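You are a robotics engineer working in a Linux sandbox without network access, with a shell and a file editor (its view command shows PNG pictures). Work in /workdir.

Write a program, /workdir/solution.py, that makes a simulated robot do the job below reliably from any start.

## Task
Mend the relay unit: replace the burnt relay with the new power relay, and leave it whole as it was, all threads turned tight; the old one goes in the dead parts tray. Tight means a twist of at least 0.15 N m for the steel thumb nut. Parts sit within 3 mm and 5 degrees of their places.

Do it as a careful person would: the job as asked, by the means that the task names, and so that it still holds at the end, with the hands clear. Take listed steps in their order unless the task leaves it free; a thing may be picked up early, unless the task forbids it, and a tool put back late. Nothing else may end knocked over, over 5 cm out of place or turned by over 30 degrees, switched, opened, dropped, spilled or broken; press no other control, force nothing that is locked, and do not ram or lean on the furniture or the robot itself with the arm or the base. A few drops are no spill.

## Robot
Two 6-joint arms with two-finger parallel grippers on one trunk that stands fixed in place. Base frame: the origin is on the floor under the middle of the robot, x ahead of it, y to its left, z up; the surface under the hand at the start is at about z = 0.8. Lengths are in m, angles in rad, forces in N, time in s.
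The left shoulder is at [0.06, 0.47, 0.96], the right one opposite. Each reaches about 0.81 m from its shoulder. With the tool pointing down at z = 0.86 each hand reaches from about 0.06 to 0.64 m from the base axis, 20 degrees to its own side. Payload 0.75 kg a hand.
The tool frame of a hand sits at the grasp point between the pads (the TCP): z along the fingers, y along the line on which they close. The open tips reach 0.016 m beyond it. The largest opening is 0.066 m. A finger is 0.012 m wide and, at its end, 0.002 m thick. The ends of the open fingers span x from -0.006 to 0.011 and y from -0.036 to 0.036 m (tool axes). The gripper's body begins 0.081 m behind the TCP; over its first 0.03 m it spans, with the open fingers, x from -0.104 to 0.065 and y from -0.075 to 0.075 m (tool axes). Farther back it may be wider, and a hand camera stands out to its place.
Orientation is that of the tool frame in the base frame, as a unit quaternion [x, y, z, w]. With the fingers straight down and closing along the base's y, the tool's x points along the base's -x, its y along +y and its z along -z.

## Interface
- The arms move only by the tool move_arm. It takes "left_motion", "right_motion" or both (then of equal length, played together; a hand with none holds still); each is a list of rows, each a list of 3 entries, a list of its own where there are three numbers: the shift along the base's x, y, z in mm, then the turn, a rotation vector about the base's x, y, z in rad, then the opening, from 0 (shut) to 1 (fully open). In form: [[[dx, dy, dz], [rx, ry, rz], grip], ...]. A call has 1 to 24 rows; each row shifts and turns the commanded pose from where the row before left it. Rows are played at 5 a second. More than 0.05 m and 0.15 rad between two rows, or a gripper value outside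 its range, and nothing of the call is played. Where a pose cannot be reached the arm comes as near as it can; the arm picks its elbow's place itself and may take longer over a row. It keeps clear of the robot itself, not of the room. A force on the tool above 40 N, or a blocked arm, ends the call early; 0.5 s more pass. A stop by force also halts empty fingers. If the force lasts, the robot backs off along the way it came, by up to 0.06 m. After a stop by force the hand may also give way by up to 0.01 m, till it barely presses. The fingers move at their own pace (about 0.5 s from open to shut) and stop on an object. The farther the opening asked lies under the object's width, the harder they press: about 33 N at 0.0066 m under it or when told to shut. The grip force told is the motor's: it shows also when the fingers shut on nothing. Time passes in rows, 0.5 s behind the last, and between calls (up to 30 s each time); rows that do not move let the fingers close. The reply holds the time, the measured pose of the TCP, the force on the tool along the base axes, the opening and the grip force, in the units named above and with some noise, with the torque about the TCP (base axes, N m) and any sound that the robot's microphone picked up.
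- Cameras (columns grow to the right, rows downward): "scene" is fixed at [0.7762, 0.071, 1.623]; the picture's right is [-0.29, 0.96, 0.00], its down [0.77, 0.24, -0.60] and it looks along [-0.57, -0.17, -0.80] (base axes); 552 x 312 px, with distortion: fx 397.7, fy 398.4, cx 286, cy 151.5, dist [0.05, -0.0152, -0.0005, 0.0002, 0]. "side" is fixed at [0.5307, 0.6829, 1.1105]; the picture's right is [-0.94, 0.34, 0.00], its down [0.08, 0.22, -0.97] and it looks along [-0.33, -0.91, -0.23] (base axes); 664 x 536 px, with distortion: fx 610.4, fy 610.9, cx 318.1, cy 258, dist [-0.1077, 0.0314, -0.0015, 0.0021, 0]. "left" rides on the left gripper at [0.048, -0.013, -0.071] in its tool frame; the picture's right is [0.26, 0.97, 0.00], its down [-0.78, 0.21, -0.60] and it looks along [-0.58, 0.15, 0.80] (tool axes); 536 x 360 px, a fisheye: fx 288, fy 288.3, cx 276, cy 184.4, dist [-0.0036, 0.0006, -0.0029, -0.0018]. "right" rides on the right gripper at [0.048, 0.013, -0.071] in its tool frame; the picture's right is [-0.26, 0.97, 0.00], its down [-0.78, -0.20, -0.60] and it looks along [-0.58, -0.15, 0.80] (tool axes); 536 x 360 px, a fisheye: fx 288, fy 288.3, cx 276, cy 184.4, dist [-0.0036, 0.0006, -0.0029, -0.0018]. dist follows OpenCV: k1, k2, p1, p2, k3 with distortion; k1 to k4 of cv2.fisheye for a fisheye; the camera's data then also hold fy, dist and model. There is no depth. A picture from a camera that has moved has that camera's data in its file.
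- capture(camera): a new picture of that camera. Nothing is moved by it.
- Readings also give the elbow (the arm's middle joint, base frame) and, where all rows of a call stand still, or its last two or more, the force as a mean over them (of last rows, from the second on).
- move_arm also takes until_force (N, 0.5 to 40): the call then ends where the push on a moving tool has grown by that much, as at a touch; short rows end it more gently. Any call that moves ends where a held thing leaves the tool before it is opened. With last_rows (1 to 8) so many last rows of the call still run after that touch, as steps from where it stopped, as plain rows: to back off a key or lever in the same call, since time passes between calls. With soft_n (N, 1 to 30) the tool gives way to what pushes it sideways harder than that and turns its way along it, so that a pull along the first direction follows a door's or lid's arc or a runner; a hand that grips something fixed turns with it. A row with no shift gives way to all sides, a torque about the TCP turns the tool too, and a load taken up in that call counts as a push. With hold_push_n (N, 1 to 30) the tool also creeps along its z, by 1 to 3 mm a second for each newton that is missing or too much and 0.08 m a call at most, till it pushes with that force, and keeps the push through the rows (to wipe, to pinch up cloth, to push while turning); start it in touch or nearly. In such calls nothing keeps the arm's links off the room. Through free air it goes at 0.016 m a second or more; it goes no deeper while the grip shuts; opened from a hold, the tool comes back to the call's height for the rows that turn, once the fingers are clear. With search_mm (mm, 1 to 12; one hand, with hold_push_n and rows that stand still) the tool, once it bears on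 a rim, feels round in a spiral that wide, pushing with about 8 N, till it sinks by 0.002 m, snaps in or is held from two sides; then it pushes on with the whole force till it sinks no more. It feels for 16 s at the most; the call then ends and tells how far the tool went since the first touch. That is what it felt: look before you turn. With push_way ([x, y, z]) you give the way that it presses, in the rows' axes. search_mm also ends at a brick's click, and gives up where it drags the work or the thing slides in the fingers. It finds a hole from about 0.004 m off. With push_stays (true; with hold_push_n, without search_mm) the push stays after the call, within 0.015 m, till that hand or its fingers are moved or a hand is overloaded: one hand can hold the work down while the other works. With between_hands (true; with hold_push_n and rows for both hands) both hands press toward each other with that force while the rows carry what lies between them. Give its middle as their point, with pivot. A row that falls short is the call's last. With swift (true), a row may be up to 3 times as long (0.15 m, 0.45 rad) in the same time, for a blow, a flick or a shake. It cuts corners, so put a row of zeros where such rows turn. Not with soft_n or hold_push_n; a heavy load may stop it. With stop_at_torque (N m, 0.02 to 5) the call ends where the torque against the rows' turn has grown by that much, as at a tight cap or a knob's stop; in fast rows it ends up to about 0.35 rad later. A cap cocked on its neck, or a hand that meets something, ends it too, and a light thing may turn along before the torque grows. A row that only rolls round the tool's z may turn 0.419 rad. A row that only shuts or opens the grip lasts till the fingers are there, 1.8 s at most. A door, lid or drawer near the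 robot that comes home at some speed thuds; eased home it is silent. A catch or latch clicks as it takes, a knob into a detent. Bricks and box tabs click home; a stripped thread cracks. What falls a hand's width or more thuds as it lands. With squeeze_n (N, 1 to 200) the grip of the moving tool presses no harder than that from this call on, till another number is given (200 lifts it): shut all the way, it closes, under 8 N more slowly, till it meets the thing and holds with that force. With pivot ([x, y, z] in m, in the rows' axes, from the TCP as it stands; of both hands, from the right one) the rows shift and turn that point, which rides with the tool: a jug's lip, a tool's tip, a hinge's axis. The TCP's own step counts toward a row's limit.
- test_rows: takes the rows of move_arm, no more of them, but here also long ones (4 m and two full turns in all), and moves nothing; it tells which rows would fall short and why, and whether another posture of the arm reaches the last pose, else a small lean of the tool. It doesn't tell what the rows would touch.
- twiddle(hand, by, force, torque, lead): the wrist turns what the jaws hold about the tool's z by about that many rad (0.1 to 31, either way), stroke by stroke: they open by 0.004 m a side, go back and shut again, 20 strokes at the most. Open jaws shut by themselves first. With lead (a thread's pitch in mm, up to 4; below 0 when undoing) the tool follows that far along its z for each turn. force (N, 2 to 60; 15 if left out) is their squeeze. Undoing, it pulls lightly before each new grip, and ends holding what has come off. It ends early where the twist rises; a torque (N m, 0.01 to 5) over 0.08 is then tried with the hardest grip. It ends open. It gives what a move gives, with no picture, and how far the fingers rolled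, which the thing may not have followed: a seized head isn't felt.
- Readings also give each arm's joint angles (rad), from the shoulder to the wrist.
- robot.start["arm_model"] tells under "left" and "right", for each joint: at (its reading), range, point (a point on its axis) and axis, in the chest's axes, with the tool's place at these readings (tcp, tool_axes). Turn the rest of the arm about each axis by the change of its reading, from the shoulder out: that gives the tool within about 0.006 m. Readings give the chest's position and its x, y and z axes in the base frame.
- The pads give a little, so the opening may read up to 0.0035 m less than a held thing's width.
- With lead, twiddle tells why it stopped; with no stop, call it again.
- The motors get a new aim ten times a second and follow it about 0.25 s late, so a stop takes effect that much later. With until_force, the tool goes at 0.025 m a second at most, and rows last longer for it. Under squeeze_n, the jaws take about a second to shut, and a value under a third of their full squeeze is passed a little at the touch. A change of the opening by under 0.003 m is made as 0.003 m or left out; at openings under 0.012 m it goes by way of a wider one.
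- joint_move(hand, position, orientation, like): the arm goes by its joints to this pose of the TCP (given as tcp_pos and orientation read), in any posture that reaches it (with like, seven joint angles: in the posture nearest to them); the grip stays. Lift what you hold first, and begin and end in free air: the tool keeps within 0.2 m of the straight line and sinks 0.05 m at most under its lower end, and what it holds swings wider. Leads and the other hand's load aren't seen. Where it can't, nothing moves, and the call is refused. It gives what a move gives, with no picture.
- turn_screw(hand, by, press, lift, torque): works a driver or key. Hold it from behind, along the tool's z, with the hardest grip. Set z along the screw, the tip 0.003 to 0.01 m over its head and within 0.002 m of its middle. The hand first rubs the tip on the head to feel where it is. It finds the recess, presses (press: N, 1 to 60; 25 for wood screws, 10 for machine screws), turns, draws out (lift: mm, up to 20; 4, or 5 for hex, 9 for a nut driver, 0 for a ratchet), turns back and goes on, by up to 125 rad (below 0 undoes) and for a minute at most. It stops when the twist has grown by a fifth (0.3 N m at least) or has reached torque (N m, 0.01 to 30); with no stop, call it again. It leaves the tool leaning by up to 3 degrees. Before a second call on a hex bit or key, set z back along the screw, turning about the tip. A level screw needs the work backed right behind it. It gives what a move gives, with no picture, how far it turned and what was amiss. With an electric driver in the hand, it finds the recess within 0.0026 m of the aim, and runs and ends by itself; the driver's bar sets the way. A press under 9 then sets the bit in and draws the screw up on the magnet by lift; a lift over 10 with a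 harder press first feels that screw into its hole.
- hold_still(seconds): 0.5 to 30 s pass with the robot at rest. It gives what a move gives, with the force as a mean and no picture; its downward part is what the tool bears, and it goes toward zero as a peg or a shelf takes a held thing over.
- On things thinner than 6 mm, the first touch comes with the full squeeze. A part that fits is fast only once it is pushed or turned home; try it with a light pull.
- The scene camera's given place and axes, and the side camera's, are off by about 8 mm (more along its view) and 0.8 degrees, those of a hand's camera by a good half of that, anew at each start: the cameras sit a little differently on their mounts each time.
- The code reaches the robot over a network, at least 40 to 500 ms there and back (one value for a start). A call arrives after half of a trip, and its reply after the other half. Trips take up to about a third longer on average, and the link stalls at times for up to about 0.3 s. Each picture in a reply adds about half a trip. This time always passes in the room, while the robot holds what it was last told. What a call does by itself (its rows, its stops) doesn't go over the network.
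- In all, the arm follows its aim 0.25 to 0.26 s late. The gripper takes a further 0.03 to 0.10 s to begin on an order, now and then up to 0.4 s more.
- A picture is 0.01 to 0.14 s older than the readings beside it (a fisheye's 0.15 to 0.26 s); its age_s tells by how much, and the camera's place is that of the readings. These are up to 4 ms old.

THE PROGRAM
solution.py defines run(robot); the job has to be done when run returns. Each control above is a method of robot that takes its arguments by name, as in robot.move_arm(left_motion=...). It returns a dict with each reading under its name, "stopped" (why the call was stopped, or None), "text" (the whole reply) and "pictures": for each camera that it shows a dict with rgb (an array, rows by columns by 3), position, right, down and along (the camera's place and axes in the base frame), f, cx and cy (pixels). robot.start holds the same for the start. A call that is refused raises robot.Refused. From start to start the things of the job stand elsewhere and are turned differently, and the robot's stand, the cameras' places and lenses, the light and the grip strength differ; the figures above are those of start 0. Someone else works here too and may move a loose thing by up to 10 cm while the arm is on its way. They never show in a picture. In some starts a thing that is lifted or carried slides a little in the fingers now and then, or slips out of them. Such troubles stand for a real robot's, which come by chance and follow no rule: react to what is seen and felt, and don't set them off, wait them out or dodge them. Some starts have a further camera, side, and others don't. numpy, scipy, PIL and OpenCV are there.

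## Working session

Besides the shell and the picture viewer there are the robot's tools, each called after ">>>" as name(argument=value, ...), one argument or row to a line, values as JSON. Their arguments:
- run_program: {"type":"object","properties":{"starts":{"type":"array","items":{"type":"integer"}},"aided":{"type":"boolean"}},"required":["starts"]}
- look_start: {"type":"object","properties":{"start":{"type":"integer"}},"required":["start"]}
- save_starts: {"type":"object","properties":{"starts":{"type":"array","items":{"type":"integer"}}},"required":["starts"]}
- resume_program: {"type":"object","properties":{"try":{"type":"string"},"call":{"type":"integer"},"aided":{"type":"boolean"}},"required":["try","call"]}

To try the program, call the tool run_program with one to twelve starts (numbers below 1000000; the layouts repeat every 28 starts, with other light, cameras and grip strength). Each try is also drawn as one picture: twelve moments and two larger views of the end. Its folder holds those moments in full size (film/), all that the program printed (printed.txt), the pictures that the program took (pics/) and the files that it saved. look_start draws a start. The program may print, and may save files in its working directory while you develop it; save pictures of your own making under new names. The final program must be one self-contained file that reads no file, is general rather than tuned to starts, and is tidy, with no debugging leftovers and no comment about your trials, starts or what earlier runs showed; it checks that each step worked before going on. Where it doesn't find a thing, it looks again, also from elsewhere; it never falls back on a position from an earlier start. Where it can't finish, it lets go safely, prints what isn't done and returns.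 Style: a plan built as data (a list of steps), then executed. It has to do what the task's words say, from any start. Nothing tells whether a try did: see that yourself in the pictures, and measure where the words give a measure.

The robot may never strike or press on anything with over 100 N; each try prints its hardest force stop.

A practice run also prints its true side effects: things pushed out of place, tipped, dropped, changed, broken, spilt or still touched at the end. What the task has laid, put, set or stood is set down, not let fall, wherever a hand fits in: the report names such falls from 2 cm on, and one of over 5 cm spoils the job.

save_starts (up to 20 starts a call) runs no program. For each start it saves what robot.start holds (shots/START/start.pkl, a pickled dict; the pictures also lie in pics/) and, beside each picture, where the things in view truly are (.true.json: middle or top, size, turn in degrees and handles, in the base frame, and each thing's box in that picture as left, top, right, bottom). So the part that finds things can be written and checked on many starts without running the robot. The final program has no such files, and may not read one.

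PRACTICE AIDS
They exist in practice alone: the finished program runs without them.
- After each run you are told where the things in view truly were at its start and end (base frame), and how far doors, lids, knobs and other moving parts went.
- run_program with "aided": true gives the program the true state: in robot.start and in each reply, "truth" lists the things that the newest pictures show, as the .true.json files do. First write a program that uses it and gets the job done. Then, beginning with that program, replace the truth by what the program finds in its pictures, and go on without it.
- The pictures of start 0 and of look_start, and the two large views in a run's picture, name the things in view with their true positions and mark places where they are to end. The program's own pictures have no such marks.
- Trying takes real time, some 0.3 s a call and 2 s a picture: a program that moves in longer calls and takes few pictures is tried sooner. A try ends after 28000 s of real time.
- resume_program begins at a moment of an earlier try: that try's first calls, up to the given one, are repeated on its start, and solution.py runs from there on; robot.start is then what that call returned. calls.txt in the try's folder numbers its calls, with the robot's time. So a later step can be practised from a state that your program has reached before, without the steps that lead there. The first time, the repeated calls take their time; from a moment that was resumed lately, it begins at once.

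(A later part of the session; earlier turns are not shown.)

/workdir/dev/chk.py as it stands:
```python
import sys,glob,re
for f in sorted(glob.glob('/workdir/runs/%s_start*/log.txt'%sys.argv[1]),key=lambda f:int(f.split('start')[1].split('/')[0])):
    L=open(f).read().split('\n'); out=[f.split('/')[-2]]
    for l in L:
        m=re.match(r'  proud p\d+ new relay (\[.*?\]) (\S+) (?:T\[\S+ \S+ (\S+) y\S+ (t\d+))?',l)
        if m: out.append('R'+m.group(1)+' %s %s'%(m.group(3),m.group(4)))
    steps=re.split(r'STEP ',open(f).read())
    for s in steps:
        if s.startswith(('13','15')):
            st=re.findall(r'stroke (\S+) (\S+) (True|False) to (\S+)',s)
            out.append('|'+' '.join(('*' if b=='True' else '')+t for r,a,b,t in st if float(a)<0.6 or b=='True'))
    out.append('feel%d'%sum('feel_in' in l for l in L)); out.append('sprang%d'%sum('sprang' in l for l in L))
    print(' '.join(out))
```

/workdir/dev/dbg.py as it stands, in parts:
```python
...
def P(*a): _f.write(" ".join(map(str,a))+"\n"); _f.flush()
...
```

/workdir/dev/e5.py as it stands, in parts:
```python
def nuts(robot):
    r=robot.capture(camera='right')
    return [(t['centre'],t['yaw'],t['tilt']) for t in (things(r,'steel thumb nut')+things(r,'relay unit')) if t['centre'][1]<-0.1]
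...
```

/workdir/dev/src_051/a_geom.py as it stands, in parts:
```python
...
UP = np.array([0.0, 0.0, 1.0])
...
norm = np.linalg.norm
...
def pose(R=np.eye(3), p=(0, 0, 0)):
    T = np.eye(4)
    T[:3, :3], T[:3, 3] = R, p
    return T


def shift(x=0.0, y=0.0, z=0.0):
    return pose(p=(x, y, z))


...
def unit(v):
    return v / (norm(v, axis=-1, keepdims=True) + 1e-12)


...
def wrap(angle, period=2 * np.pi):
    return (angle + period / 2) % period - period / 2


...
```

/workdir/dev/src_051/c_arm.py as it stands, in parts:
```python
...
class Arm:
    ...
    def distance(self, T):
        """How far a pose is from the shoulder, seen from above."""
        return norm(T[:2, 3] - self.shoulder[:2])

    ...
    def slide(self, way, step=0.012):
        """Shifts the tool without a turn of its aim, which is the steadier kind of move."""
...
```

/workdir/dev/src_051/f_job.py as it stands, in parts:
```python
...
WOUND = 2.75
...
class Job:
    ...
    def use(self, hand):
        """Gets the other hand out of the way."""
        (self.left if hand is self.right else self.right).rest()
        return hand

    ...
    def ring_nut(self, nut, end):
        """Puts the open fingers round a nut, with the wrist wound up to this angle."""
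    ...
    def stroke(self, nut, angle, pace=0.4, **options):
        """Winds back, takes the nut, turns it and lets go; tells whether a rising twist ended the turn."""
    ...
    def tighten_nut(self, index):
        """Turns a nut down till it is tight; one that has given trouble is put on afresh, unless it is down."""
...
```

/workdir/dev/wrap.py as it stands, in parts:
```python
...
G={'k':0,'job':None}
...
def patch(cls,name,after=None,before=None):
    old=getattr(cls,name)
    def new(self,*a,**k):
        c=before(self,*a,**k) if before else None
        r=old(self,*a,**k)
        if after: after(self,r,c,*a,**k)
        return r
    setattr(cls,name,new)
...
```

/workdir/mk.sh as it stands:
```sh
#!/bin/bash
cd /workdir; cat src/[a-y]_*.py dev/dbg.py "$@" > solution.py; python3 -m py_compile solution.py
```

>>> run_program(
  starts=[124,125,126,127,128,129,130,131,132,133,134,135],
  aided=true,
)

```text
start 124: the program ran to its end; ended at 1602 s after 1118 calls; force stops 0; side effects: none; picture: runs/053_start124/film.png
truly, at the start (base frame, m): relay unit middle [0.369, -0.062, 0.849], turned -105.0 degrees; unit cover middle [0.369, -0.062, 0.864], turned -105.0 degrees; power relay middle [0.44, -0.277, 0.817], turned 72.0 degrees; steel thumb nut middle [0.399, 0.002, 0.892], turned -105.0 degrees; steel thumb nut middle [0.363, -0.133, 0.892], turned -105.0 degrees; dead parts tray top [0.482, 0.159, 0.804], turned -99.0 degrees; dead parts tray middle [0.482, 0.159, 0.812], turned -99.0 degrees; relay holder middle [0.495, -0.295, 0.814], turned -98.0 degrees; 20-pin memory chip marked 006 middle [0.604, -0.099, 0.805], turned -102.0 degrees; 20-pin memory chip marked 005 middle [0.614, -0.1, 0.805], turned -112.0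 degrees; edge connector adapter middle [0.6, -0.048, 0.804], turned -95.0 degrees; tin signal modulator middle [0.628, -0.193, 0.813], turned -98.0 degrees; 16-pin memory chip middle [0.628, -0.104, 0.805], turned -98.0 degrees; jumper board middle [0.617, 0.017, 0.811], turned -73.0 degrees; red wire middle [0.631, -0.217, 0.803]; orange wire middle [0.639, -0.216, 0.805]
truly, at the end (base frame, m): relay unit middle [0.364, -0.064, 0.849], turned -103.0 degrees; unit cover middle [0.364, -0.064, 0.864], turned -103.0 degrees; power relay middle [0.337, -0.058, 0.855], turned -103.0 degrees; steel thumb nut middle [0.392, 0.001, 0.892], turned -97.0 degrees; steel thumb nut middle [0.36, -0.135, 0.892], turned -88.0 degrees; burnt relay middle [0.484, 0.16, 0.816], turned -127.0 degrees; dead parts tray top [0.482, 0.159, 0.804], turned -99.0 degrees; cell contact slider middle [0.6, -0.459, 0.839], slid to 0.0 (shut 0.0, open 0.007); cell tester load key middle [0.618, -0.509, 0.828], slid to -0.0 (shut 0.0, open 0.002); aa battery middle [0.61, -0.577, 0.807], turned 0.0 degrees; aa battery middle [0.61, -0.605, 0.807], turned 0.0 degrees; aa battery middle [0.61, -0.633, 0.807], turned 0.0 degrees; relay holder middle [0.495, -0.295, 0.814], turned -98.0 degrees; cell tester middle [0.63, -0.485, 0.821], turned -90.0 degrees; chip tester middle [0.645, 0.37, 0.828], turned -90.0 degrees
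truly, parts that move: cell contact slider slides from 0 (shut) to 7 (open) mm: 0 at the start, 0 to 0 on the way, 0 at the end; cell tester load key slides from 0 (shut) to 2 (open) mm: -0 at the start, -0 to -0 on the way, -0 at the end; chip tester power switch slides from 0 (shut) to 12 (open) mm: 0 at the start, 0 to 0 on the way, 0 at the end; test socket lid turns from 0 (shut) to 105 (open) degrees: -0 at the start, -0 to -0 on the way, -0 at the end; chip tester test key slides from 0 (shut) to 2 (open) mm: -0 at the start, -0 to -0 on the way, -0 at the end
Done #1118 t1602

start 125: the program ran to its end; ended at 1402 s after 1009 calls; force stops 0; side effects: none; picture: runs/053_start125/film.png
truly, at the start (base frame, m): relay unit middle [0.368, -0.097, 0.849], turned -79.0 degrees; unit cover middle [0.368, -0.097, 0.864], turned -79.0 degrees; power relay middle [0.423, -0.264, 0.822], turned -18.0 degrees; steel thumb nut middle [0.366, -0.026, 0.892], turned -79.0 degrees; steel thumb nut middle [0.393, -0.163, 0.892], turned -79.0 degrees; dead parts tray top [0.434, 0.14, 0.804], turned -79.0 degrees; dead parts tray middle [0.434, 0.14, 0.812], turned -79.0 degrees; relay holder middle [0.391, -0.29, 0.814], turned -122.0 degrees; jumper board middle [0.567, 0.017, 0.811], turned -73.0 degrees; edge connector adapter middle [0.55, -0.049, 0.804], turned -95.0 degrees; tin signal modulator middle [0.578, -0.193, 0.813], turned -98.0 degrees; 20-pin memory chip marked 006 middle [0.554, -0.1, 0.805], turned -102.0 degrees; 20-pin memory chip marked 005 middle [0.564, -0.101, 0.805], turned -112.0 degrees; red wire middle [0.581, -0.217, 0.803]; clear relay middle [0.598, -0.058, 0.812], turned -83.0 degrees; orange wire middle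 [0.589, -0.216, 0.805]
truly, at the end (base frame, m): relay unit middle [0.363, -0.1, 0.849], turned -77.0 degrees; unit cover middle [0.363, -0.1, 0.864], turned -77.0 degrees; power relay middle [0.325, -0.06, 0.855], turned -77.0 degrees; power relay middle [0.336, -0.106, 0.855], turned -77.0 degrees; steel thumb nut middle [0.359, -0.029, 0.892], turned -76.0 degrees; steel thumb nut middle [0.391, -0.165, 0.892], turned -65.0 degrees; burnt relay middle [0.429, 0.144, 0.816], turned -131.0 degrees; dead parts tray top [0.434, 0.139, 0.804], turned -79.0 degrees; spare memory chip middle [0.524, 0.532, 0.806], turned -90.0 degrees; aa battery middle [0.56, -0.577, 0.807], turned 0.0 degrees; relay holder middle [0.392, -0.296, 0.814], turned -118.0 degrees; aa battery middle [0.56, -0.605, 0.807], turned 0.0 degrees; spare memory chip middle [0.55, 0.532, 0.806], turned -98.0 degrees; chip tray middle [0.55, 0.56, 0.805], turned -90.0 degrees; aa battery middle [0.56, -0.633, 0.807], turned 0.0 degrees; chip tester test key middle [0.568, 0.412, 0.84], slid to -0.0 (shut 0.0, open 0.002)
truly, parts that move: cell contact slider slides from 0 (shut) to 7 (open) mm: 0 at the start, 0 to 0 on the way, 0 at the end; chip tester test key slides from 0 (shut) to 2 (open) mm: -0 at the start, -0 to -0 on the way, -0 at the end; chip tester power switch slides from 0 (shut) to 12 (open) mm: 0 at the start, 0 to 0 on the way, 0 at the end; test socket lid turns from 0 (shut) to 105 (open) degrees: -0 at the start, -0 to -0 on the way, -0 at the end; sprung cell contact slides from 0 (shut) to 4 (open) mm: -0 at the start, -0 to -0 on the way, -0 at the end; cell tester load key slides from 0 (shut) to 2 (open) mm: -0 at the start, -0 to -0 on the way, -0 at the end
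Could not stand the new relay up: something is in the way of the right fingers.
Done #1009 t1402

start 126: the program ran to its end; ended at 1634 s after 1013 calls; force stops 0; side effects: none; picture: runs/053_start126/film.png
truly, at the start (base frame, m): relay unit middle [0.394, -0.08, 0.849], turned -69.0 degrees; unit cover middle [0.394, -0.08, 0.864], turned -69.0 degrees; power relay middle [0.371, -0.285, 0.833], turned -95.0 degrees; steel thumb nut middle [0.38, -0.01, 0.892], turned -69.0 degrees; steel thumb nut middle [0.43, -0.141, 0.892], turned -69.0 degrees; dead parts tray top [0.376, 0.145, 0.804], turned -127.0 degrees; dead parts tray middle [0.376, 0.145, 0.812], turned -127.0 degrees; jumper board middle [0.567, 0.067, 0.811], turned -73.0 degrees; edge connector adapter middle [0.55, 0.001, 0.804], turned -95.0 degrees; relay holder middle [0.369, -0.285, 0.814], turned -95.0 degrees; 20-pin memory chip marked 006 middle [0.554, -0.05, 0.805], turned -102.0 degrees; 20-pin memory chip marked 005 middle [0.564, -0.051, 0.805], turned -112.0 degrees; clear relay middle [0.598, -0.008, 0.812], turned -83.0 degrees; 16-pin memory chip middle [0.578, -0.054, 0.805], turned -98.0 degrees; printer port bracket middle [0.627, 0.078, 0.813], turned -82.0 degrees; slot cover middle [0.597, -0.078, 0.805], turned -59.0 degrees
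truly, at the end (base frame, m): relay unit middle [0.384, -0.085, 0.849], turned -67.0 degrees; unit cover middle [0.384, -0.085, 0.864], turned -67.0 degrees; power relay middle [0.358, -0.096, 0.855], turned -67.0 degrees; steel thumb nut middle [0.368, -0.016, 0.892], turned -48.0 degrees; steel thumb nut middle [0.422, -0.145, 0.892], turned -61.0 degrees; burnt relay middle [0.373, 0.149, 0.816], turned -136.0 degrees; dead parts tray top [0.376, 0.145, 0.804], turned -127.0 degrees; spare memory chip middle [0.524, 0.582, 0.806], turned -90.0 degrees; spare memory chip middle [0.55, 0.582, 0.806], turned -98.0 degrees; chip tester test key middle [0.568, 0.462, 0.84], slid to -0.0 (shut 0.0, open 0.002); chip tray middle [0.55, 0.61, 0.805], turned -90.0 degrees; aa battery middle [0.56, -0.583, 0.807], turned 0.0 degrees; relay holder middle [0.367, -0.286, 0.814], turned -95.0 degrees; spare memory chip middle [0.576, 0.582, 0.806], turned -82.0 degrees; chip tester power switch middle [0.567, 0.394, 0.845], slid to 0.0 (shut 0.0, open 0.012); cell tester middle [0.58, -0.435, 0.821], turned -90.0 degrees
truly, parts that move: cell contact slider slides from 0 (shut) to 7 (open) mm: 0 at the start, 0 to 0 on the way, 0 at the end; cell tester load key slides from 0 (shut) to 2 (open) mm: -0 at the start, -0 to -0 on the way, -0 at the end; chip tester test key slides from 0 (shut) to 2 (open) mm: -0 at the start, -0 to -0 on the way, -0 at the end; chip tester power switch slides from 0 (shut) to 12 (open) mm: 0 at the start, 0 to 0 on the way, 0 at the end; sprung cell contact slides from 0 (shut) to 4 (open) mm: -0 at the start, -0 to -0 on the way, -0 at the end; test socket lid turns from 0 (shut) to 105 (open) degrees: -0 at the start, -0 to -0 on the way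, -0 at the end
Done #1013 t1634

start 127: the program ran to its end; ended at 1392 s after 927 calls; force stops 0; side effects: none; picture: runs/053_start127/film.png
truly, at the start (base frame, m): relay unit middle [0.322, -0.112, 0.849], turned -100.0 degrees; unit cover middle [0.322, -0.112, 0.864], turned -100.0 degrees; power relay middle [0.36, -0.317, 0.833], turned -83.0 degrees; steel thumb nut middle [0.346, -0.046, 0.892], turned -100.0 degrees; steel thumb nut middle [0.321, -0.183, 0.892], turned -100.0 degrees; dead parts tray top [0.37, 0.102, 0.804], turned -103.0 degrees; dead parts tray middle [0.37, 0.102, 0.812], turned -103.0 degrees; relay holder middle [0.358, -0.317, 0.814], turned -83.0 degrees; jumper board middle [0.567, -0.033, 0.811], turned -73.0 degrees; edge connector adapter middle [0.55, -0.098, 0.804], turned -95.0 degrees; 20-pin memory chip marked 006 middle [0.554, -0.149, 0.805], turned -102.0 degrees; 20-pin memory chip marked 005 middle [0.564, -0.15, 0.805], turned -112.0 degrees; clear relay middle [0.598, -0.108, 0.812], turned -83.0 degrees; printer port bracket middle [0.627, -0.022, 0.813], turned -82.0 degrees; tin signal modulator middle [0.578, -0.243, 0.813], turned -98.0 degrees; 16-pin memory chip middle [0.578, -0.154, 0.805], turned -98.0 degrees
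truly, at the end (base frame, m): relay unit middle [0.317, -0.115, 0.849], turned -99.0 degrees; unit cover middle [0.317, -0.115, 0.864], turned -99.0 degrees; power relay middle [0.289, -0.111, 0.855], turned -99.0 degrees; power relay middle [0.282, -0.159, 0.855], turned -99.0 degrees; steel thumb nut middle [0.339, -0.048, 0.892], turned -85.0 degrees; steel thumb nut middle [0.318, -0.186, 0.892], turned -90.0 degrees; burnt relay middle [0.366, 0.105, 0.816], turned -140.0 degrees; dead parts tray top [0.37, 0.101, 0.804], turned -103.0 degrees; spare memory chip middle [0.524, 0.482, 0.806], turned -90.0 degrees; relay holder middle [0.357, -0.318, 0.814], turned -83.0 degrees; chip tray middle [0.55, 0.51, 0.805], turned -90.0 degrees; spare memory chip middle [0.55, 0.482, 0.806], turned -98.0 degrees; spare memory chip middle [0.576, 0.482, 0.806], turned -82.0 degrees; aa battery middle [0.56, -0.627, 0.807], turned 0.0 degrees; cell tester middle [0.58, -0.535, 0.821], turned -90.0 degrees; aa battery middle [0.56, -0.655, 0.807], turned 0.0 degrees
truly, parts that move: cell contact slider slides from 0 (shut) to 7 (open) mm: 0 at the start, 0 to 0 on the way, 0 at the end; cell tester load key slides from 0 (shut) to 2 (open) mm: -0 at the start, -0 to -0 on the way, -0 at the end; chip tester test key slides from 0 (shut) to 2 (open) mm: -0 at the start, -0 to -0 on the way, -0 at the end; test socket lid turns from 0 (shut) to 105 (open) degrees: -0 at the start, -0 to -0 on the way, -0 at the end; chip tester power switch slides from 0 (shut) to 12 (open) mm: 0 at the start, 0 to 0 on the way, 0 at the end
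Done #927 t1391

start 128: the program ran to its end; ended at 1517 s after 904 calls; force stops 0; side effects: none; picture: runs/053_start128/film.png
truly, at the start (base frame, m): relay unit middle [0.323, -0.084, 0.849], turned -117.0 degrees; unit cover middle [0.323, -0.084, 0.864], turned -117.0 degrees; power relay middle [0.39, -0.262, 0.833], turned -99.0 degrees; steel thumb nut middle [0.366, -0.028, 0.892], turned -117.0 degrees; steel thumb nut middle [0.302, -0.152, 0.892], turned -117.0 degrees; dead parts tray top [0.4, 0.149, 0.804], turned -166.0 degrees; dead parts tray middle [0.4, 0.149, 0.812], turned -166.0 degrees; relay holder middle [0.388, -0.262, 0.814], turned -99.0 degrees; jumper board middle [0.567, 0.067, 0.811], turned -73.0 degrees; edge connector adapter middle [0.55, 0.001, 0.804], turned -95.0 degrees; 20-pin memory chip marked 006 middle [0.554, -0.05, 0.805], turned -102.0 degrees; 20-pin memory chip marked 005 middle [0.564, -0.051, 0.805], turned -112.0 degrees; clear relay middle [0.598, -0.008, 0.812], turned -83.0 degrees; 16-pin memory chip middle [0.578, -0.054, 0.805], turned -98.0 degrees; printer port bracket middle [0.627, 0.078, 0.813], turned -82.0 degrees
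truly, at the end (base frame, m): relay unit middle [0.32, -0.085, 0.849], turned -116.0 degrees; unit cover middle [0.32, -0.085, 0.864], turned -116.0 degrees; power relay middle [0.295, -0.073, 0.855], turned -116.0 degrees; steel thumb nut middle [0.362, -0.028, 0.892], turned -119.0 degrees; steel thumb nut middle [0.3, -0.153, 0.892], turned -110.0 degrees; burnt relay middle [0.396, 0.154, 0.816], turned -133.0 degrees; dead parts tray top [0.4, 0.149, 0.804], turned -166.0 degrees; spare memory chip middle [0.524, 0.582, 0.806], turned -90.0 degrees; spare memory chip middle [0.55, 0.582, 0.806], turned -98.0 degrees; chip tester test key middle [0.568, 0.462, 0.84], slid to -0.0 (shut 0.0, open 0.002); chip tray middle [0.55, 0.61, 0.805], turned -90.0 degrees; aa battery middle [0.56, -0.555, 0.807], turned 0.0 degrees; cell contact slider middle [0.55, -0.409, 0.839], slid to 0.0 (shut 0.0, open 0.007); aa battery middle [0.56, -0.527, 0.807], turned 0.0 degrees; aa battery middle [0.56, -0.583, 0.807], turned 0.0 degrees; cell tester load key middle [0.568, -0.459, 0.828], slid to -0.0 (shut 0.0, open 0.002)
truly, parts that move: cell contact slider slides from 0 (shut) to 7 (open) mm: 0 at the start, 0 to 0 on the way, 0 at the end; cell tester load key slides from 0 (shut) to 2 (open) mm: -0 at the start, -0 to -0 on the way, -0 at the end; chip tester test key slides from 0 (shut) to 2 (open) mm: -0 at the start, -0 to -0 on the way, -0 at the end; chip tester power switch slides from 0 (shut) to 12 (open) mm: 0 at the start, 0 to 0 on the way, 0 at the end; test socket lid turns from 0 (shut) to 105 (open) degrees: -0 at the start, -0 to -0 on the way, -0 at the end
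Done #904 t1517

start 129: the program ran to its end; ended at 1531 s after 1175 calls; force stops 0; side effects: none; picture: runs/053_start129/film.png
truly, at the start (base frame, m): relay unit middle [0.428, -0.031, 0.849], turned -57.0 degrees; unit cover middle [0.428, -0.031, 0.864], turned -57.0 degrees; power relay middle [0.491, -0.249, 0.82], turned -45.0 degrees; steel thumb nut middle [0.4, 0.034, 0.892], turned -57.0 degrees; steel thumb nut middle [0.476, -0.083, 0.892], turned -57.0 degrees; dead parts tray top [0.411, 0.266, 0.804], turned -79.0 degrees; dead parts tray middle [0.411, 0.266, 0.812], turned -79.0 degrees; relay holder middle [0.496, -0.202, 0.814], turned -87.0 degrees; jumper board middle [0.617, 0.117, 0.811], turned -73.0 degrees; edge connector adapter middle [0.6, 0.051, 0.804], turned -95.0 degrees; 20-pin memory chip marked 006 middle [0.604, 0.0, 0.805], turned -102.0 degrees; tin signal modulator middle [0.628, -0.093, 0.813], turned -98.0 degrees; 20-pin memory chip marked 005 middle [0.614, -0.001, 0.805], turned -112.0 degrees; cell contact slider middle [0.6, -0.359, 0.839], slid to 0.0 (shut 0.0, open 0.007); red wire middle [0.631, -0.117, 0.803]; clear relay middle [0.648, 0.042, 0.812], turned -83.0 degrees
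truly, at the end (base frame, m): relay unit middle [0.426, -0.034, 0.849], turned -58.0 degrees; unit cover middle [0.426, -0.034, 0.864], turned -58.0 degrees; power relay middle [0.402, -0.049, 0.855], turned -58.0 degrees; steel thumb nut middle [0.399, 0.032, 0.892], turned -44.0 degrees; steel thumb nut middle [0.473, -0.087, 0.892], turned -93.0 degrees; burnt relay middle [0.409, 0.265, 0.816], turned -120.0 degrees; dead parts tray top [0.411, 0.266, 0.804], turned -79.0 degrees; dead parts tray middle [0.411, 0.266, 0.812], turned -79.0 degrees; aa battery middle [0.61, -0.533, 0.807], turned 0.0 degrees; aa battery middle [0.61, -0.505, 0.807], turned 0.0 degrees; aa battery middle [0.61, -0.477, 0.807], turned 0.0 degrees; chip tray middle [0.6, 0.66, 0.805], turned -90.0 degrees; cell tester load key middle [0.618, -0.409, 0.828], slid to -0.0 (shut 0.0, open 0.002); cell contact slider middle [0.6, -0.359, 0.839], slid to 0.0 (shut 0.0, open 0.007); test socket lid middle [0.663, 0.506, 0.853], turned to -0.0 degrees (shut 0.0, open 105.0); chip tester middle [0.645, 0.47, 0.828], turned -90.0 degrees
truly, parts that move: cell contact slider slides from 0 (shut) to 7 (open) mm: 0 at the start, 0 to 0 on the way, 0 at the end; cell tester load key slides from 0 (shut) to 2 (open) mm: -0 at the start, -0 to -0 on the way, -0 at the end; test socket lid turns from 0 (shut) to 105 (open) degrees: -0 at the start, -0 to -0 on the way, -0 at the end; chip tester test key slides from 0 (shut) to 2 (open) mm: -0 at the start, -0 to -0 on the way, -0 at the end; chip tester power switch slides from 0 (shut) to 12 (open) mm: 0 at the start, 0 to 0 on the way, 0 at the end; sprung cell contact slides from 0 (shut) to 4 (open) mm: -0 at the start, -0 to -0 on the way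, -0 at the end
Done #1175 t1531

start 130: the program ran to its end; ended at 1496 s after 1045 calls; force stops 0; side effects: none; picture: runs/053_start130/film.png
truly, at the start (base frame, m): relay unit middle [0.35, -0.126, 0.849], turned -67.0 degrees; unit cover middle [0.35, -0.126, 0.864], turned -67.0 degrees; power relay middle [0.394, -0.386, 0.816], turned -143.0 degrees; steel thumb nut middle [0.334, -0.057, 0.892], turned -67.0 degrees; steel thumb nut middle [0.388, -0.186, 0.892], turned -67.0 degrees; dead parts tray top [0.393, 0.063, 0.804], turned -93.0 degrees; dead parts tray middle [0.393, 0.063, 0.812], turned -93.0 degrees; relay holder middle [0.373, -0.331, 0.814], turned -55.0 degrees; tin signal modulator middle [0.578, -0.243, 0.813], turned -98.0 degrees; red wire middle [0.581, -0.267, 0.803]; orange wire middle [0.589, -0.266, 0.805]; blue wire middle [0.59, -0.281, 0.804]; black wire middle [0.602, -0.284, 0.808]; black wire middle [0.601, -0.272, 0.807]; cell contact slider middle [0.55, -0.509, 0.839], slid to 0.0 (shut 0.0, open 0.007); jumper board middle [0.567, -0.033, 0.811], turned -73.0 degrees
truly, at the end (base frame, m): relay unit middle [0.338, -0.135, 0.849], turned -69.0 degrees; unit cover middle [0.338, -0.135, 0.864], turned -69.0 degrees; power relay middle [0.295, -0.1, 0.855], turned -69.0 degrees; power relay middle [0.311, -0.145, 0.855], turned -69.0 degrees; steel thumb nut middle [0.324, -0.065, 0.892], turned -51.0 degrees; steel thumb nut middle [0.374, -0.196, 0.892], turned -62.0 degrees; burnt relay middle [0.391, 0.067, 0.816], turned -139.0 degrees; dead parts tray top [0.393, 0.063, 0.804], turned -93.0 degrees; cell contact slider middle [0.55, -0.509, 0.839], slid to 0.0 (shut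 0.0, open 0.007); relay holder middle [0.373, -0.331, 0.814], turned -55.0 degrees; cell tester load key middle [0.568, -0.559, 0.828], slid to -0.0 (shut 0.0, open 0.002); chip tray middle [0.55, 0.51, 0.805], turned -90.0 degrees; aa battery middle [0.56, -0.627, 0.807], turned 0.0 degrees; cell tester middle [0.58, -0.535, 0.821], turned -90.0 degrees; aa battery middle [0.56, -0.655, 0.807], turned 0.0 degrees; aa battery middle [0.56, -0.683, 0.807], turned 0.0 degrees
truly, parts that move: cell contact slider slides from 0 (shut) to 7 (open) mm: 0 at the start, 0 to 0 on the way, 0 at the end; cell tester load key slides from 0 (shut) to 2 (open) mm: -0 at the start, -0 to -0 on the way, -0 at the end; chip tester power switch slides from 0 (shut) to 12 (open) mm: 0 at the start, 0 to 0 on the way, 0 at the end; test socket lid turns from 0 (shut) to 105 (open) degrees: -0 at the start, -0 to -0 on the way, -0 at the end; chip tester test key slides from 0 (shut) to 2 (open) mm: -0 at the start, -0 to -0 on the way, -0 at the end
Done #1045 t1496

start 131: the program ran to its end; ended at 1721 s after 1171 calls; force stops 0; side effects: none; picture: runs/053_start131/film.png
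truly, at the start (base frame, m): relay unit middle [0.456, -0.109, 0.849], turned -123.0 degrees; unit cover middle [0.456, -0.109, 0.864], turned -123.0 degrees; power relay middle [0.478, -0.334, 0.82], turned -108.0 degrees; steel thumb nut middle [0.504, -0.057, 0.892], turned -123.0 degrees; steel thumb nut middle [0.427, -0.174, 0.892], turned -123.0 degrees; dead parts tray top [0.499, 0.154, 0.804], turned -96.0 degrees; relay holder middle [0.53, -0.337, 0.814], turned -115.0 degrees; dead parts tray middle [0.499, 0.154, 0.812], turned -96.0 degrees; tin signal modulator middle [0.678, -0.193, 0.813], turned -98.0 degrees; 20-pin memory chip marked 006 middle [0.654, -0.1, 0.805], turned -102.0 degrees; red wire middle [0.681, -0.217, 0.803]; 20-pin memory chip marked 005 middle [0.664, -0.101, 0.805], turned -112.0 degrees; orange wire middle [0.689, -0.216, 0.805]; blue wire middle [0.69, -0.231, 0.804]; black wire middle [0.7, -0.222, 0.807]; 16-pin memory chip middle [0.678, -0.104, 0.805], turned -98.0 degrees
truly, at the end (base frame, m): relay unit middle [0.454, -0.11, 0.849], turned -122.0 degrees; unit cover middle [0.454, -0.11, 0.864], turned -122.0 degrees; power relay middle [0.43, -0.095, 0.855], turned -122.0 degrees; steel thumb nut middle [0.501, -0.057, 0.892], turned -39.0 degrees; steel thumb nut middle [0.426, -0.175, 0.892], turned -102.0 degrees; burnt relay middle [0.496, 0.157, 0.816], turned -126.0 degrees; dead parts tray top [0.499, 0.154, 0.804], turned -96.0 degrees; relay holder middle [0.53, -0.337, 0.814], turned -115.0 degrees; spare memory chip middle [0.624, 0.532, 0.806], turned -90.0 degrees; cell contact slider middle [0.65, -0.459, 0.839], slid to 0.0 (shut 0.0, open 0.007); cell tester load key middle [0.668, -0.509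, 0.828], slid to -0.0 (shut 0.0, open 0.002); spare memory chip middle [0.65, 0.532, 0.806], turned -98.0 degrees; aa battery middle [0.66, -0.577, 0.807], turned 0.0 degrees; chip tray middle [0.65, 0.56, 0.805], turned -90.0 degrees; aa battery middle [0.66, -0.605, 0.807], turned 0.0 degrees
truly, parts that move: cell contact slider slides from 0 (shut) to 7 (open) mm: 0 at the start, 0 to 0 on the way, 0 at the end; cell tester load key slides from 0 (shut) to 2 (open) mm: -0 at the start, -0 to -0 on the way, -0 at the end; chip tester test key slides from 0 (shut) to 2 (open) mm: -0 at the start, -0 to -0 on the way, -0 at the end; chip tester power switch slides from 0 (shut) to 12 (open) mm: 0 at the start, 0 to 0 on the way, 0 at the end; test socket lid turns from 0 (shut) to 105 (open) degrees: -0 at the start, -0 to -0 on the way, -0 at the end
Done #1171 t1721

start 132: the program ran to its end; ended at 1772 s after 1196 calls; force stops 0; side effects: none; picture: runs/053_start132/film.png
truly, at the start (base frame, m): relay unit middle [0.377, -0.08, 0.849], turned -117.0 degrees; unit cover middle [0.377, -0.08, 0.864], turned -117.0 degrees; power relay middle [0.442, -0.296, 0.822], turned -106.0 degrees; steel thumb nut middle [0.42, -0.024, 0.892], turned -117.0 degrees; steel thumb nut middle [0.356, -0.148, 0.892], turned -117.0 degrees; dead parts tray top [0.416, 0.135, 0.804], turned -76.0 degrees; relay holder middle [0.444, -0.263, 0.814], turned -70.0 degrees; dead parts tray middle [0.416, 0.135, 0.812], turned -76.0 degrees; tin signal modulator middle [0.578, -0.193, 0.813], turned -98.0 degrees; 20-pin memory chip marked 006 middle [0.554, -0.1, 0.805], turned -102.0 degrees; red wire middle [0.581, -0.217, 0.803]; 20-pin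 memory chip marked 005 middle [0.564, -0.101, 0.805], turned -112.0 degrees; orange wire middle [0.589, -0.216, 0.805]; blue wire middle [0.59, -0.231, 0.804]; 16-pin memory chip middle [0.578, -0.104, 0.805], turned -98.0 degrees; black wire middle [0.6, -0.222, 0.807]
truly, at the end (base frame, m): relay unit middle [0.375, -0.083, 0.849], turned -115.0 degrees; unit cover middle [0.375, -0.083, 0.864], turned -116.0 degrees; power relay middle [0.349, -0.071, 0.855], turned -115.0 degrees; steel thumb nut middle [0.416, -0.025, 0.892], turned -115.0 degrees; steel thumb nut middle [0.355, -0.151, 0.892], turned -109.0 degrees; burnt relay middle [0.418, 0.135, 0.816], turned -133.0 degrees; dead parts tray top [0.416, 0.135, 0.804], turned -76.0 degrees; cell contact slider middle [0.55, -0.459, 0.839], slid to 0.0 (shut 0.0, open 0.007); spare memory chip middle [0.524, 0.532, 0.806], turned -90.0 degrees; cell tester load key middle [0.568, -0.509, 0.828], slid to -0.0 (shut 0.0, open 0.002); spare memory chip middle [0.55, 0.532, 0.806], turned -98.0 degrees; aa battery middle [0.56, -0.577, 0.807], turned 0.0 degrees; chip tray middle [0.55, 0.56, 0.805], turned -90.0 degrees; aa battery middle [0.56, -0.605, 0.807], turned 0.0 degrees; aa battery middle [0.56, -0.633, 0.807], turned 0.0 degrees; cell tester middle [0.58, -0.485, 0.821], turned -90.0 degrees
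truly, parts that move: cell contact slider slides from 0 (shut) to 7 (open) mm: 0 at the start, 0 to 0 on the way, 0 at the end; cell tester load key slides from 0 (shut) to 2 (open) mm: -0 at the start, -0 to -0 on the way, -0 at the end; test socket lid turns from 0 (shut) to 105 (open) degrees: -0 at the start, -0 to -0 on the way, -0 at the end; chip tester power switch slides from 0 (shut) to 12 (open) mm: 0 at the start, 0 to 0 on the way, 0 at the end; chip tester test key slides from 0 (shut) to 2 (open) mm: -0 at the start, -0 to -0 on the way, -0 at the end; sprung cell contact slides from 0 (shut) to 4 (open) mm: -0 at the start, -0 to -0 on the way, -0 at the end
Could not stand the new relay up: the right fingers missed the new relay.
Done #1196 t1772

start 133: the program ran to its end; ended at 1793 s after 1301 calls; force stops 0; side effects: none; picture: runs/053_start133/film.png
truly, at the start (base frame, m): relay unit middle [0.438, -0.073, 0.849], turned -102.0 degrees; unit cover middle [0.438, -0.073, 0.864], turned -102.0 degrees; power relay middle [0.46, -0.309, 0.815], turned 18.0 degrees; steel thumb nut middle [0.464, -0.007, 0.892], turned -102.0 degrees; steel thumb nut middle [0.435, -0.144, 0.892], turned -102.0 degrees; dead parts tray top [0.45, 0.164, 0.804], turned -69.0 degrees; relay holder middle [0.408, -0.26, 0.814], turned -75.0 degrees; dead parts tray middle [0.45, 0.164, 0.812], turned -69.0 degrees; cell contact slider middle [0.6, -0.409, 0.839], slid to 0.0 (shut 0.0, open 0.007); tin signal modulator middle [0.628, -0.143, 0.813], turned -98.0 degrees; red wire middle [0.631, -0.167, 0.803]; blue wire middle [0.64, -0.181, 0.804]; orange wire middle [0.639, -0.166, 0.805]; black wire middle [0.652, -0.184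, 0.808]; black wire middle [0.651, -0.172, 0.807]; 20-pin memory chip marked 006 middle [0.604, -0.049, 0.805], turned -102.0 degrees
truly, at the end (base frame, m): relay unit middle [0.431, -0.072, 0.849], turned -98.0 degrees; unit cover middle [0.431, -0.072, 0.864], turned -98.0 degrees; power relay middle [0.403, -0.068, 0.855], turned -98.0 degrees; steel thumb nut middle [0.453, -0.004, 0.892], turned 38.0 degrees; steel thumb nut middle [0.433, -0.143, 0.892], turned -84.0 degrees; burnt relay middle [0.448, 0.169, 0.816], turned -128.0 degrees; dead parts tray top [0.45, 0.164, 0.804], turned -69.0 degrees; spare memory chip middle [0.574, 0.582, 0.806], turned -90.0 degrees; spare memory chip middle [0.6, 0.582, 0.806], turned -98.0 degrees; chip tester test key middle [0.618, 0.462, 0.84], slid to -0.0 (shut 0.0, open 0.002); cell contact slider middle [0.6, -0.409, 0.839], slid to 0.0 (shut 0.0, open 0.007); chip tray middle [0.6, 0.61, 0.805], turned -90.0 degrees; aa battery middle [0.61, -0.555, 0.807], turned 0.0 degrees; aa battery middle [0.61, -0.527, 0.807], turned 0.0 degrees; aa battery middle [0.61, -0.583, 0.807], turned 0.0 degrees; relay holder middle [0.408, -0.26, 0.814], turned -75.0 degrees
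truly, parts that move: cell contact slider slides from 0 (shut) to 7 (open) mm: 0 at the start, 0 to 0 on the way, 0 at the end; cell tester load key slides from 0 (shut) to 2 (open) mm: -0 at the start, -0 to -0 on the way, -0 at the end; chip tester test key slides from 0 (shut) to 2 (open) mm: -0 at the start, -0 to -0 on the way, -0 at the end; sprung cell contact slides from 0 (shut) to 4 (open) mm: -0 at the start, -0 to -0 on the way, -0 at the end; chip tester power switch slides from 0 (shut) to 12 (open) mm: 0 at the start, 0 to 0 on the way, 0 at the end
Done #1301 t1793

start 134: the program ran to its end; ended at 1525 s after 1121 calls; force stops 0; side effects: none; picture: runs/053_start134/film.png
truly, at the start (base frame, m): relay unit middle [0.447, -0.069, 0.849], turned -76.0 degrees; unit cover middle [0.447, -0.069, 0.864], turned -76.0 degrees; power relay middle [0.485, -0.31, 0.822], turned 98.0 degrees; steel thumb nut middle [0.442, 0.002, 0.892], turned -76.0 degrees; steel thumb nut middle [0.475, -0.134, 0.892], turned -76.0 degrees; dead parts tray top [0.46, 0.137, 0.804], turned -79.0 degrees; dead parts tray middle [0.46, 0.137, 0.812], turned -79.0 degrees; relay holder middle [0.504, -0.344, 0.814], turned -123.0 degrees; tin signal modulator middle [0.678, -0.193, 0.813], turned -98.0 degrees; red wire middle [0.681, -0.217, 0.803]; cell contact slider middle [0.65, -0.459, 0.839], slid to 0.0 (shut 0.0, open 0.007); jumper board middle [0.667, 0.017, 0.811], turned -73.0 degrees; orange wire middle [0.689, -0.216, 0.805]; blue wire middle [0.69, -0.231, 0.804]; 20-pin memory chip marked 006 middle [0.654, -0.099, 0.805], turned -102.0 degrees; black wire middle [0.702, -0.234, 0.808]
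truly, at the end (base frame, m): relay unit middle [0.44, -0.069, 0.849], turned -74.0 degrees; unit cover middle [0.44, -0.07, 0.864], turned -74.0 degrees; power relay middle [0.413, -0.077, 0.855], turned -74.0 degrees; steel thumb nut middle [0.432, 0.001, 0.892], turned 172.0 degrees; steel thumb nut middle [0.471, -0.133, 0.892], turned -59.0 degrees; burnt relay middle [0.46, 0.14, 0.816], turned -131.0 degrees; dead parts tray top [0.46, 0.137, 0.804], turned -79.0 degrees; relay holder middle [0.504, -0.344, 0.814], turned -123.0 degrees; cell contact slider middle [0.65, -0.459, 0.839], slid to 0.0 (shut 0.0, open 0.007); chip tray middle [0.65, 0.56, 0.805], turned -90.0 degrees; aa battery middle [0.66, -0.577, 0.807], turned 0.0 degrees; aa battery middle [0.66, -0.605, 0.807], turned 0.0 degrees; aa battery middle [0.66, -0.633, 0.807], turned 0.0 degrees; chip tester test key middle [0.668, 0.412, 0.84], slid to -0.0 (shut 0.0, open 0.002)
truly, parts that move: cell contact slider slides from 0 (shut) to 7 (open) mm: 0 at the start, 0 to 0 on the way, 0 at the end; chip tester test key slides from 0 (shut) to 2 (open) mm: -0 at the start, -0 to -0 on the way, -0 at the end; cell tester load key slides from 0 (shut) to 2 (open) mm: -0 at the start, -0 to -0 on the way, -0 at the end; chip tester power switch slides from 0 (shut) to 12 (open) mm: 0 at the start, 0 to 0 on the way, 0 at the end; test socket lid turns from 0 (shut) to 105 (open) degrees: -0 at the start, -0 to -0 on the way, -0 at the end; sprung cell contact slides from 0 (shut) to 4 (open) mm: -0 at the start, -0 to -0 on the way, -0 at the end
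Could not take off the right nut: the thumb nut slipped out of the right hand.
Done #1121 t1525

start 135: the program ran to its end; ended at 1380 s after 981 calls; force stops 0; side effects: none; picture: runs/053_start135/film.png
truly, at the start (base frame, m): relay unit middle [0.319, -0.086, 0.849], turned -80.0 degrees; unit cover middle [0.319, -0.086, 0.864], turned -80.0 degrees; power relay middle [0.383, -0.287, 0.816], turned 83.0 degrees; steel thumb nut middle [0.319, -0.015, 0.892], turned -80.0 degrees; steel thumb nut middle [0.343, -0.152, 0.892], turned -80.0 degrees; dead parts tray top [0.355, 0.205, 0.804], turned -82.0 degrees; relay holder middle [0.441, -0.26, 0.814], turned -90.0 degrees; dead parts tray middle [0.355, 0.205, 0.812], turned -82.0 degrees; tin signal modulator middle [0.578, -0.143, 0.813], turned -98.0 degrees; red wire middle [0.581, -0.167, 0.803]; orange wire middle [0.589, -0.166, 0.805]; blue wire middle [0.59, -0.181, 0.804]; black wire middle [0.602, -0.184, 0.808]; black wire middle [0.601, -0.172, 0.807]; 20-pin memory chip marked 006 middle [0.554, -0.049, 0.805], turned -102.0 degrees; 20-pin memory chip marked 005 middle [0.564, -0.05, 0.805], turned -112.0 degrees
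truly, at the end (base frame, m): relay unit middle [0.316, -0.088, 0.849], turned -79.0 degrees; unit cover middle [0.316, -0.088, 0.864], turned -79.0 degrees; power relay middle [0.289, -0.094, 0.855], turned -79.0 degrees; power relay middle [0.298, -0.141, 0.855], turned -79.0 degrees; steel thumb nut middle [0.314, -0.017, 0.892], turned -74.0 degrees; steel thumb nut middle [0.342, -0.154, 0.892], turned -64.0 degrees; burnt relay middle [0.351, 0.209, 0.816], turned -134.0 degrees; dead parts tray top [0.355, 0.205, 0.804], turned -82.0 degrees; spare memory chip middle [0.524, 0.582, 0.806], turned -90.0 degrees; chip tester test key middle [0.568, 0.462, 0.84], slid to -0.0 (shut 0.0, open 0.002); spare memory chip middle [0.55, 0.582, 0.806], turned -98.0 degrees; chip tray middle [0.55, 0.61, 0.805], turned -90.0 degrees; chip tester power switch middle [0.567, 0.394, 0.845], slid to 0.0 (shut 0.0, open 0.012); spare memory chip middle [0.576, 0.582, 0.806], turned -82.0 degrees; aa battery middle [0.56, -0.555, 0.807], turned 0.0 degrees; cell contact slider middle [0.55, -0.409, 0.839], slid to 0.0 (shut 0.0, open 0.007)
truly, parts that move: cell contact slider slides from 0 (shut) to 7 (open) mm: 0 at the start, 0 to 0 on the way, 0 at the end; cell tester load key slides from 0 (shut) to 2 (open) mm: -0 at the start, -0 to -0 on the way, -0 at the end; chip tester test key slides from 0 (shut) to 2 (open) mm: -0 at the start, -0 to -0 on the way, -0 at the end; test socket lid turns from 0 (shut) to 105 (open) degrees: -0 at the start, -0 to -0 on the way, -0 at the end; chip tester power switch slides from 0 (shut) to 12 (open) mm: 0 at the start, 0 to 0 on the way, 0 at the end
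Done #981 t1380
```

```bash
cd /workdir; python3 dev/chk.py 053
```

```text
053_start124 R[-0.3 -0.6 0.4] 855 t1 |0.50 0.49 *0.20 *0.34 0.43 0.46 |0.51 *0.47 0.49 *0.09 0.46 0.45 feel2 sprang11
053_start125 R[0.2 0.1 -0.3] 855 t0 |0.51 0.50 *0.06 *0.09 0.45 0.45 |0.50 0.49 0.50 *0.07 *0.04 0.44 0.45 feel2 sprang7
053_start126 R[-1.1 -0.5 0.8] 855 t1 |0.49 0.49 0.52 *0.23 *0.18 0.44 0.46 |0.49 0.51 0.51 *0.18 *0.14 0.45 0.45 feel2 sprang5
053_start127 R[-0.1 -0.3 0.2] 855 t1 |0.49 0.51 *0.15 *0.11 0.44 0.46 |0.49 0.50 *0.13 *0.24 0.45 0.45 feel1 sprang8
053_start128 R[-0.7 -0.9 0.1] 855 t1 |0.50 0.50 0.50 *0.13 0.50 *0.17 0.44 0.45 |0.49 0.51 *0.31 0.49 *0.36 0.44 0.45 feel1 sprang6
053_start129 R[-0.8 -0.5 -0.0] 855 t1 |0.50 0.50 0.50 0.50 *0.20 *0.20 0.43 0.45 |0.49 0.51 *0.32 *0.02 0.45 0.45 feel1 sprang4
053_start130 R[-0.5 -0.3 -0.1] 855 t1 |0.50 0.49 0.50 *0.26 *0.26 0.45 0.45 |0.51 0.50 *0.22 0.50 *0.33 0.45 0.46 feel2 sprang9
053_start131 R[0.0 0.7 1.1] 855 t2 |0.49 *0.43 *0.30 0.45 0.45 |0.49 0.49 0.51 0.48 0.51 0.50 0.51 0.51 0.50 *0.30 *0.30 0.45 0.45 feel1 sprang16
053_start132 R[-0.5 -0.6 0.7] 855 t1 |0.52 0.49 *0.12 *0.03 0.45 0.45 |0.51 0.50 0.49 0.51 0.49 0.50 *0.34 *0.33 0.44 0.44 feel1 sprang22
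053_start133 R[-0.0 -1.0 0.1] 855 t1 |0.51 0.49 0.51 *0.04 *0.22 0.44 0.46 |*1.30 0.51 *1.29 0.52 *1.34 0.50 *0.84 0.53 0.46 0.52 0.49 0.55 0.45 0.54 0.49 *0.05 *0.11 0.45 0.45 feel2 sprang18
053_start134 R[-0.4 -0.2 0.2] 855 t1 |0.50 0.50 *0.19 *0.18 0.45 0.45 |0.50 0.50 0.51 0.49 0.50 0.51 0.50 *0.17 *0.13 0.46 0.45 feel0 sprang5
053_start135 R[-0.6 -0.2 -0.1] 855 t1 |0.50 0.50 *0.28 *0.27 0.45 0.44 |0.50 0.51 *0.21 *0.21 0.45 0.45 feel1 sprang10
```

```bash
cd /workdir; sed -n '/STEP 15/,$p' runs/053_start133/log.txt | grep -v "see p\|!!" | cut -c1-150; sed -n '/STEP 4/,/STEP 5/p' runs/053_start133/log.txt | grep -v "see p\|!!" | cut -c1-150
```

```text
STEP 15 tighten the left nut #972 t1358
   axis changed by [-23.3 -7.9 -4.4] sag [24.0 28.6 6.7] tool z [68.5 106.7 -991.9]
   creep r [0.2 0.2 -16.3] True went [-0.0 -0.6 -20.3] F [13.6 15.8  0.9] #993 t1382
   stroke 5.1 5.50 False to 5.50 err [0.4 2.4 -5.8] #1000 t1393
   sprang [-0.0 -3.7 -0.5 -10.9 9.6 -12.8]
   stroke 4.3 5.50 False to 5.50 err [-2.6 -1.6 -1.8] #1015 t1415
   sprang [-0.7 -0.9 2.8 -3.5 5.0 -2.5]
   stroke 3.4 5.50 False to 5.50 err [-1.7 -0.1 -1.0] #1027 t1435
   stroke 2.5 5.50 False to 5.51 err [-2.2 -0.2 -2.5] #1036 t1450
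   stroke 2.3 5.50 True to 1.30 err [0.3 2.1 -1.4] #1053 t1471
   stroke 2.2 0.50 False to 0.51 err [-0.8 -0.3 -0.2] #1066 t1488
   stroke 2.0 5.50 True to 1.29 err [-0.6 0.6 -1.0] #1076 t1501
   stroke 1.9 0.50 False to 0.52 err [-1.6 -0.6 0.7] #1092 t1520
   stroke 1.7 5.50 True to 1.34 err [-0.5 2.6 -0.3] #1103 t1534
   stroke 1.6 0.50 False to 0.50 err [-0.0 0.0 -1.0] #1118 t1554
   stroke 0.8 5.50 False to 5.48 err [0.4 2.2 -2.1] #1126 t1566
   sprang [1.9 1.0 1.7 9.1 -8.3 8.0]
   stroke 0.6 4.15 True to 0.84 err [-0.2 -1.7 3.7] #1143 t1587
   stroke 0.5 0.50 False to 0.53 err [-2.7 -0.3 0.4] #1152 t1600
   stroke 0.1 2.79 False to 2.80 err [-5.6 4.0 0.8] #1168 t1620
   sprang [2.5 -1.6 -0.0 5.1 -0.0 -7.9]
   stroke 0.0 0.50 False to 0.46 err [1.7 -1.7 -1.2] #1177 t1634
   stroke 0.0 0.50 False to 0.52 err [-0.7 -0.1 -0.6] #1193 t1654
   stroke 0.0 0.50 False to 0.49 err [0.6 -0.8 -0.6] #1202 t1667
   sprang [-8.1 3.1 -1.2 -8.5 9.5 10.1]
   stroke 0.0 0.50 False to 0.55 err [-9.0 3.4 -0.7] #1218 t1685
   sprang [3.7 -1.8 -0.1 0.9 0.8 -12.5]
   stroke 0.0 0.50 False to 0.45 err [3.0 -2.2 -1.4] #1229 t1700
   sprang [-2.4 2.7 -0.1 5.7 1.8 -1.3]
   stroke 0.0 0.50 False to 0.54 err [-2.2 3.8 -1.2] #1239 t1714
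   stroke 0.0 0.50 False to 0.49 err [-2.2 -0.7 -0.8] #1255 t1736
   stroke 0.0 0.50 True to 0.05 err [0.1 1.6 -0.6] #1265 t1747
   stroke 0.0 0.50 True to 0.11 err [-0.8 -0.4 -0.2] #1274 t1757
   stroke 0.0 0.45 False to 0.45 err [-3.3 0.6 -0.5] #1280 t1765
   sprang [0.0 0.9 2.7 3.2 -0.5 -12.5]
   stroke 0.0 0.45 False to 0.45 err [-2.3 -0.4 1.3] #1294 t1781
  proud p141 thumb nut [0.5 0.6 0.0] 0.66/58 T[453 -4 892 y38.0 t0]
STEP 16 take the hands away #1300 t1788
PRINT #1301 t1793 Done #1301 t1793 w 0.0221
STEP 4 take off the left nut #185 t302
   axis changed by [2.6 0.9 0.7] sag [27.4 34.7 11.4] tool z [132.7 146.6 -980.3]
   creep r [-0.2 0.3 -22.7] True went [-0.5 0.0 -23.3] F [11.7 13.5  0.1] #206 t330
   stroke 0.9 -5.50 False to -5.51 err [-0.3 -0.6 -0.1] #216 t343
   stroke 1.7 -5.50 False to -5.49 err [-1.6 0.7 -2.2] #231 t364
   stroke 2.6 -5.50 False to -5.50 err [-2.6 -0.3 0.5] #242 t380
   sprang [1.3 0.3 2.3 1.7 -8.4 6.2]
   stroke 3.5 -5.50 False to -5.51 err [0.7 0.3 1.5] #250 t394
   stroke 4.4 -5.50 False to -5.50 err [-0.1 -0.2 -3.0] #259 t408
   stroke 5.2 -5.50 False to -5.50 err [-1.0 -1.0 -2.2] #268 t422
   stroke 6.0 -5.50 False to -5.49 err [-8.3 0.7 -4.5] #284 t445
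  grasp right thumb nut w 0.0218 f 33.3 hold [2.5 -7.3 19.9] moved [-4.8 4.2 0.0] #293 t456
   creep r [0.0 0.0 13.0] False went [-0.2 -0.1 0.2] F [-14.4 -10.5  -9.7] #297 t460
   sprang [5.2 -4.8 1.3 -3.7 1.2 -11.7]
   stroke 6.0 -5.50 False to -5.47 err [-0.0 1.1 0.6] #307 t474
  grasp right thumb nut w 0.0223 f 32.8 hold [1.1 -1.1 19.5] moved [-0.8 0.4 -0.1] #311 t480
   creep r [0.0 0.0 13.0] True went [0.7 -0.2 12.5] F [ -8.1 -11.1  -3. ] #316 t485
   look p048 thumb nut dhold [-0.4 0.6 1.5 -0.4 6.3 0.1] hold [0.7 -0.5 21.0] fit 0.79/50 T[508 -410 832 y30.0 t0]
   creep r [-0.0 -0.0 -16.1] True went [0.1 -0.4 -16.5] F [-8.  -0.9  0.5] #324 t497
   creep r [-0.0 -0.0 -20.0] False went [0.4 -0.9 -8.5] F [-1.5 -1.4  9.6] #330 t503
  release right thumb nut [503.9 -411.0 799.1] z [-0.1 -2.5 1000.0] #332 t506
STEP 5 take off the right nut #332 t506
```

```bash
cd /workdir; cat >> dev/wrap.py <<'E'
def nut_yaw(job,nut):
    S=getattr(job.link.robot,'seen',[]); p=job.stud(nut,0.09)[:3,3]
    n=[t for t in S if 'nut' in t['name'] and norm(np.array(t['centre'][:2])-p[:2])<0.03]; u=[t for t in S if t['name'] in('relay unit','unit cover')]
    return '%.0f'%-wrap(n[0]['yaw']-u[0]['yaw'],360) if n and u else '?'
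patch(Job,'stroke',lambda s,r,c,nut,*a,**k:P('   from yaw',nut_yaw(s,nut)))
patch(Job,'misfit',lambda s,r,c,h,t,*a:isinstance(t,Nut) and P('   from yaw',nut_yaw(s,t)))
E
cat > dev/x.py <<'E'
def twist_test(self):
    nut=self.nuts[0]
    stud=self.unit.pose@shift(*nut.stud); nut.hand=min(self.hands,key=lambda hand:hand.distance(stud)); hand=self.use(nut.hand)
    while G.setdefault('cyc',0)<3:
        P('CYCLE',hand.hand,'%.3f'%hand.distance(stud))
        self.ring_nut(nut,WOUND); self.stroke(nut,-5.5); hand.slide(UP*0.03); G['cyc']+=1
        self.tighten_nut(0)
PLAN=[PLAN[0],('twist',twist_test)]
E
./mk.sh dev/wrap.py dev/x.py
```

```text
(no output)
```

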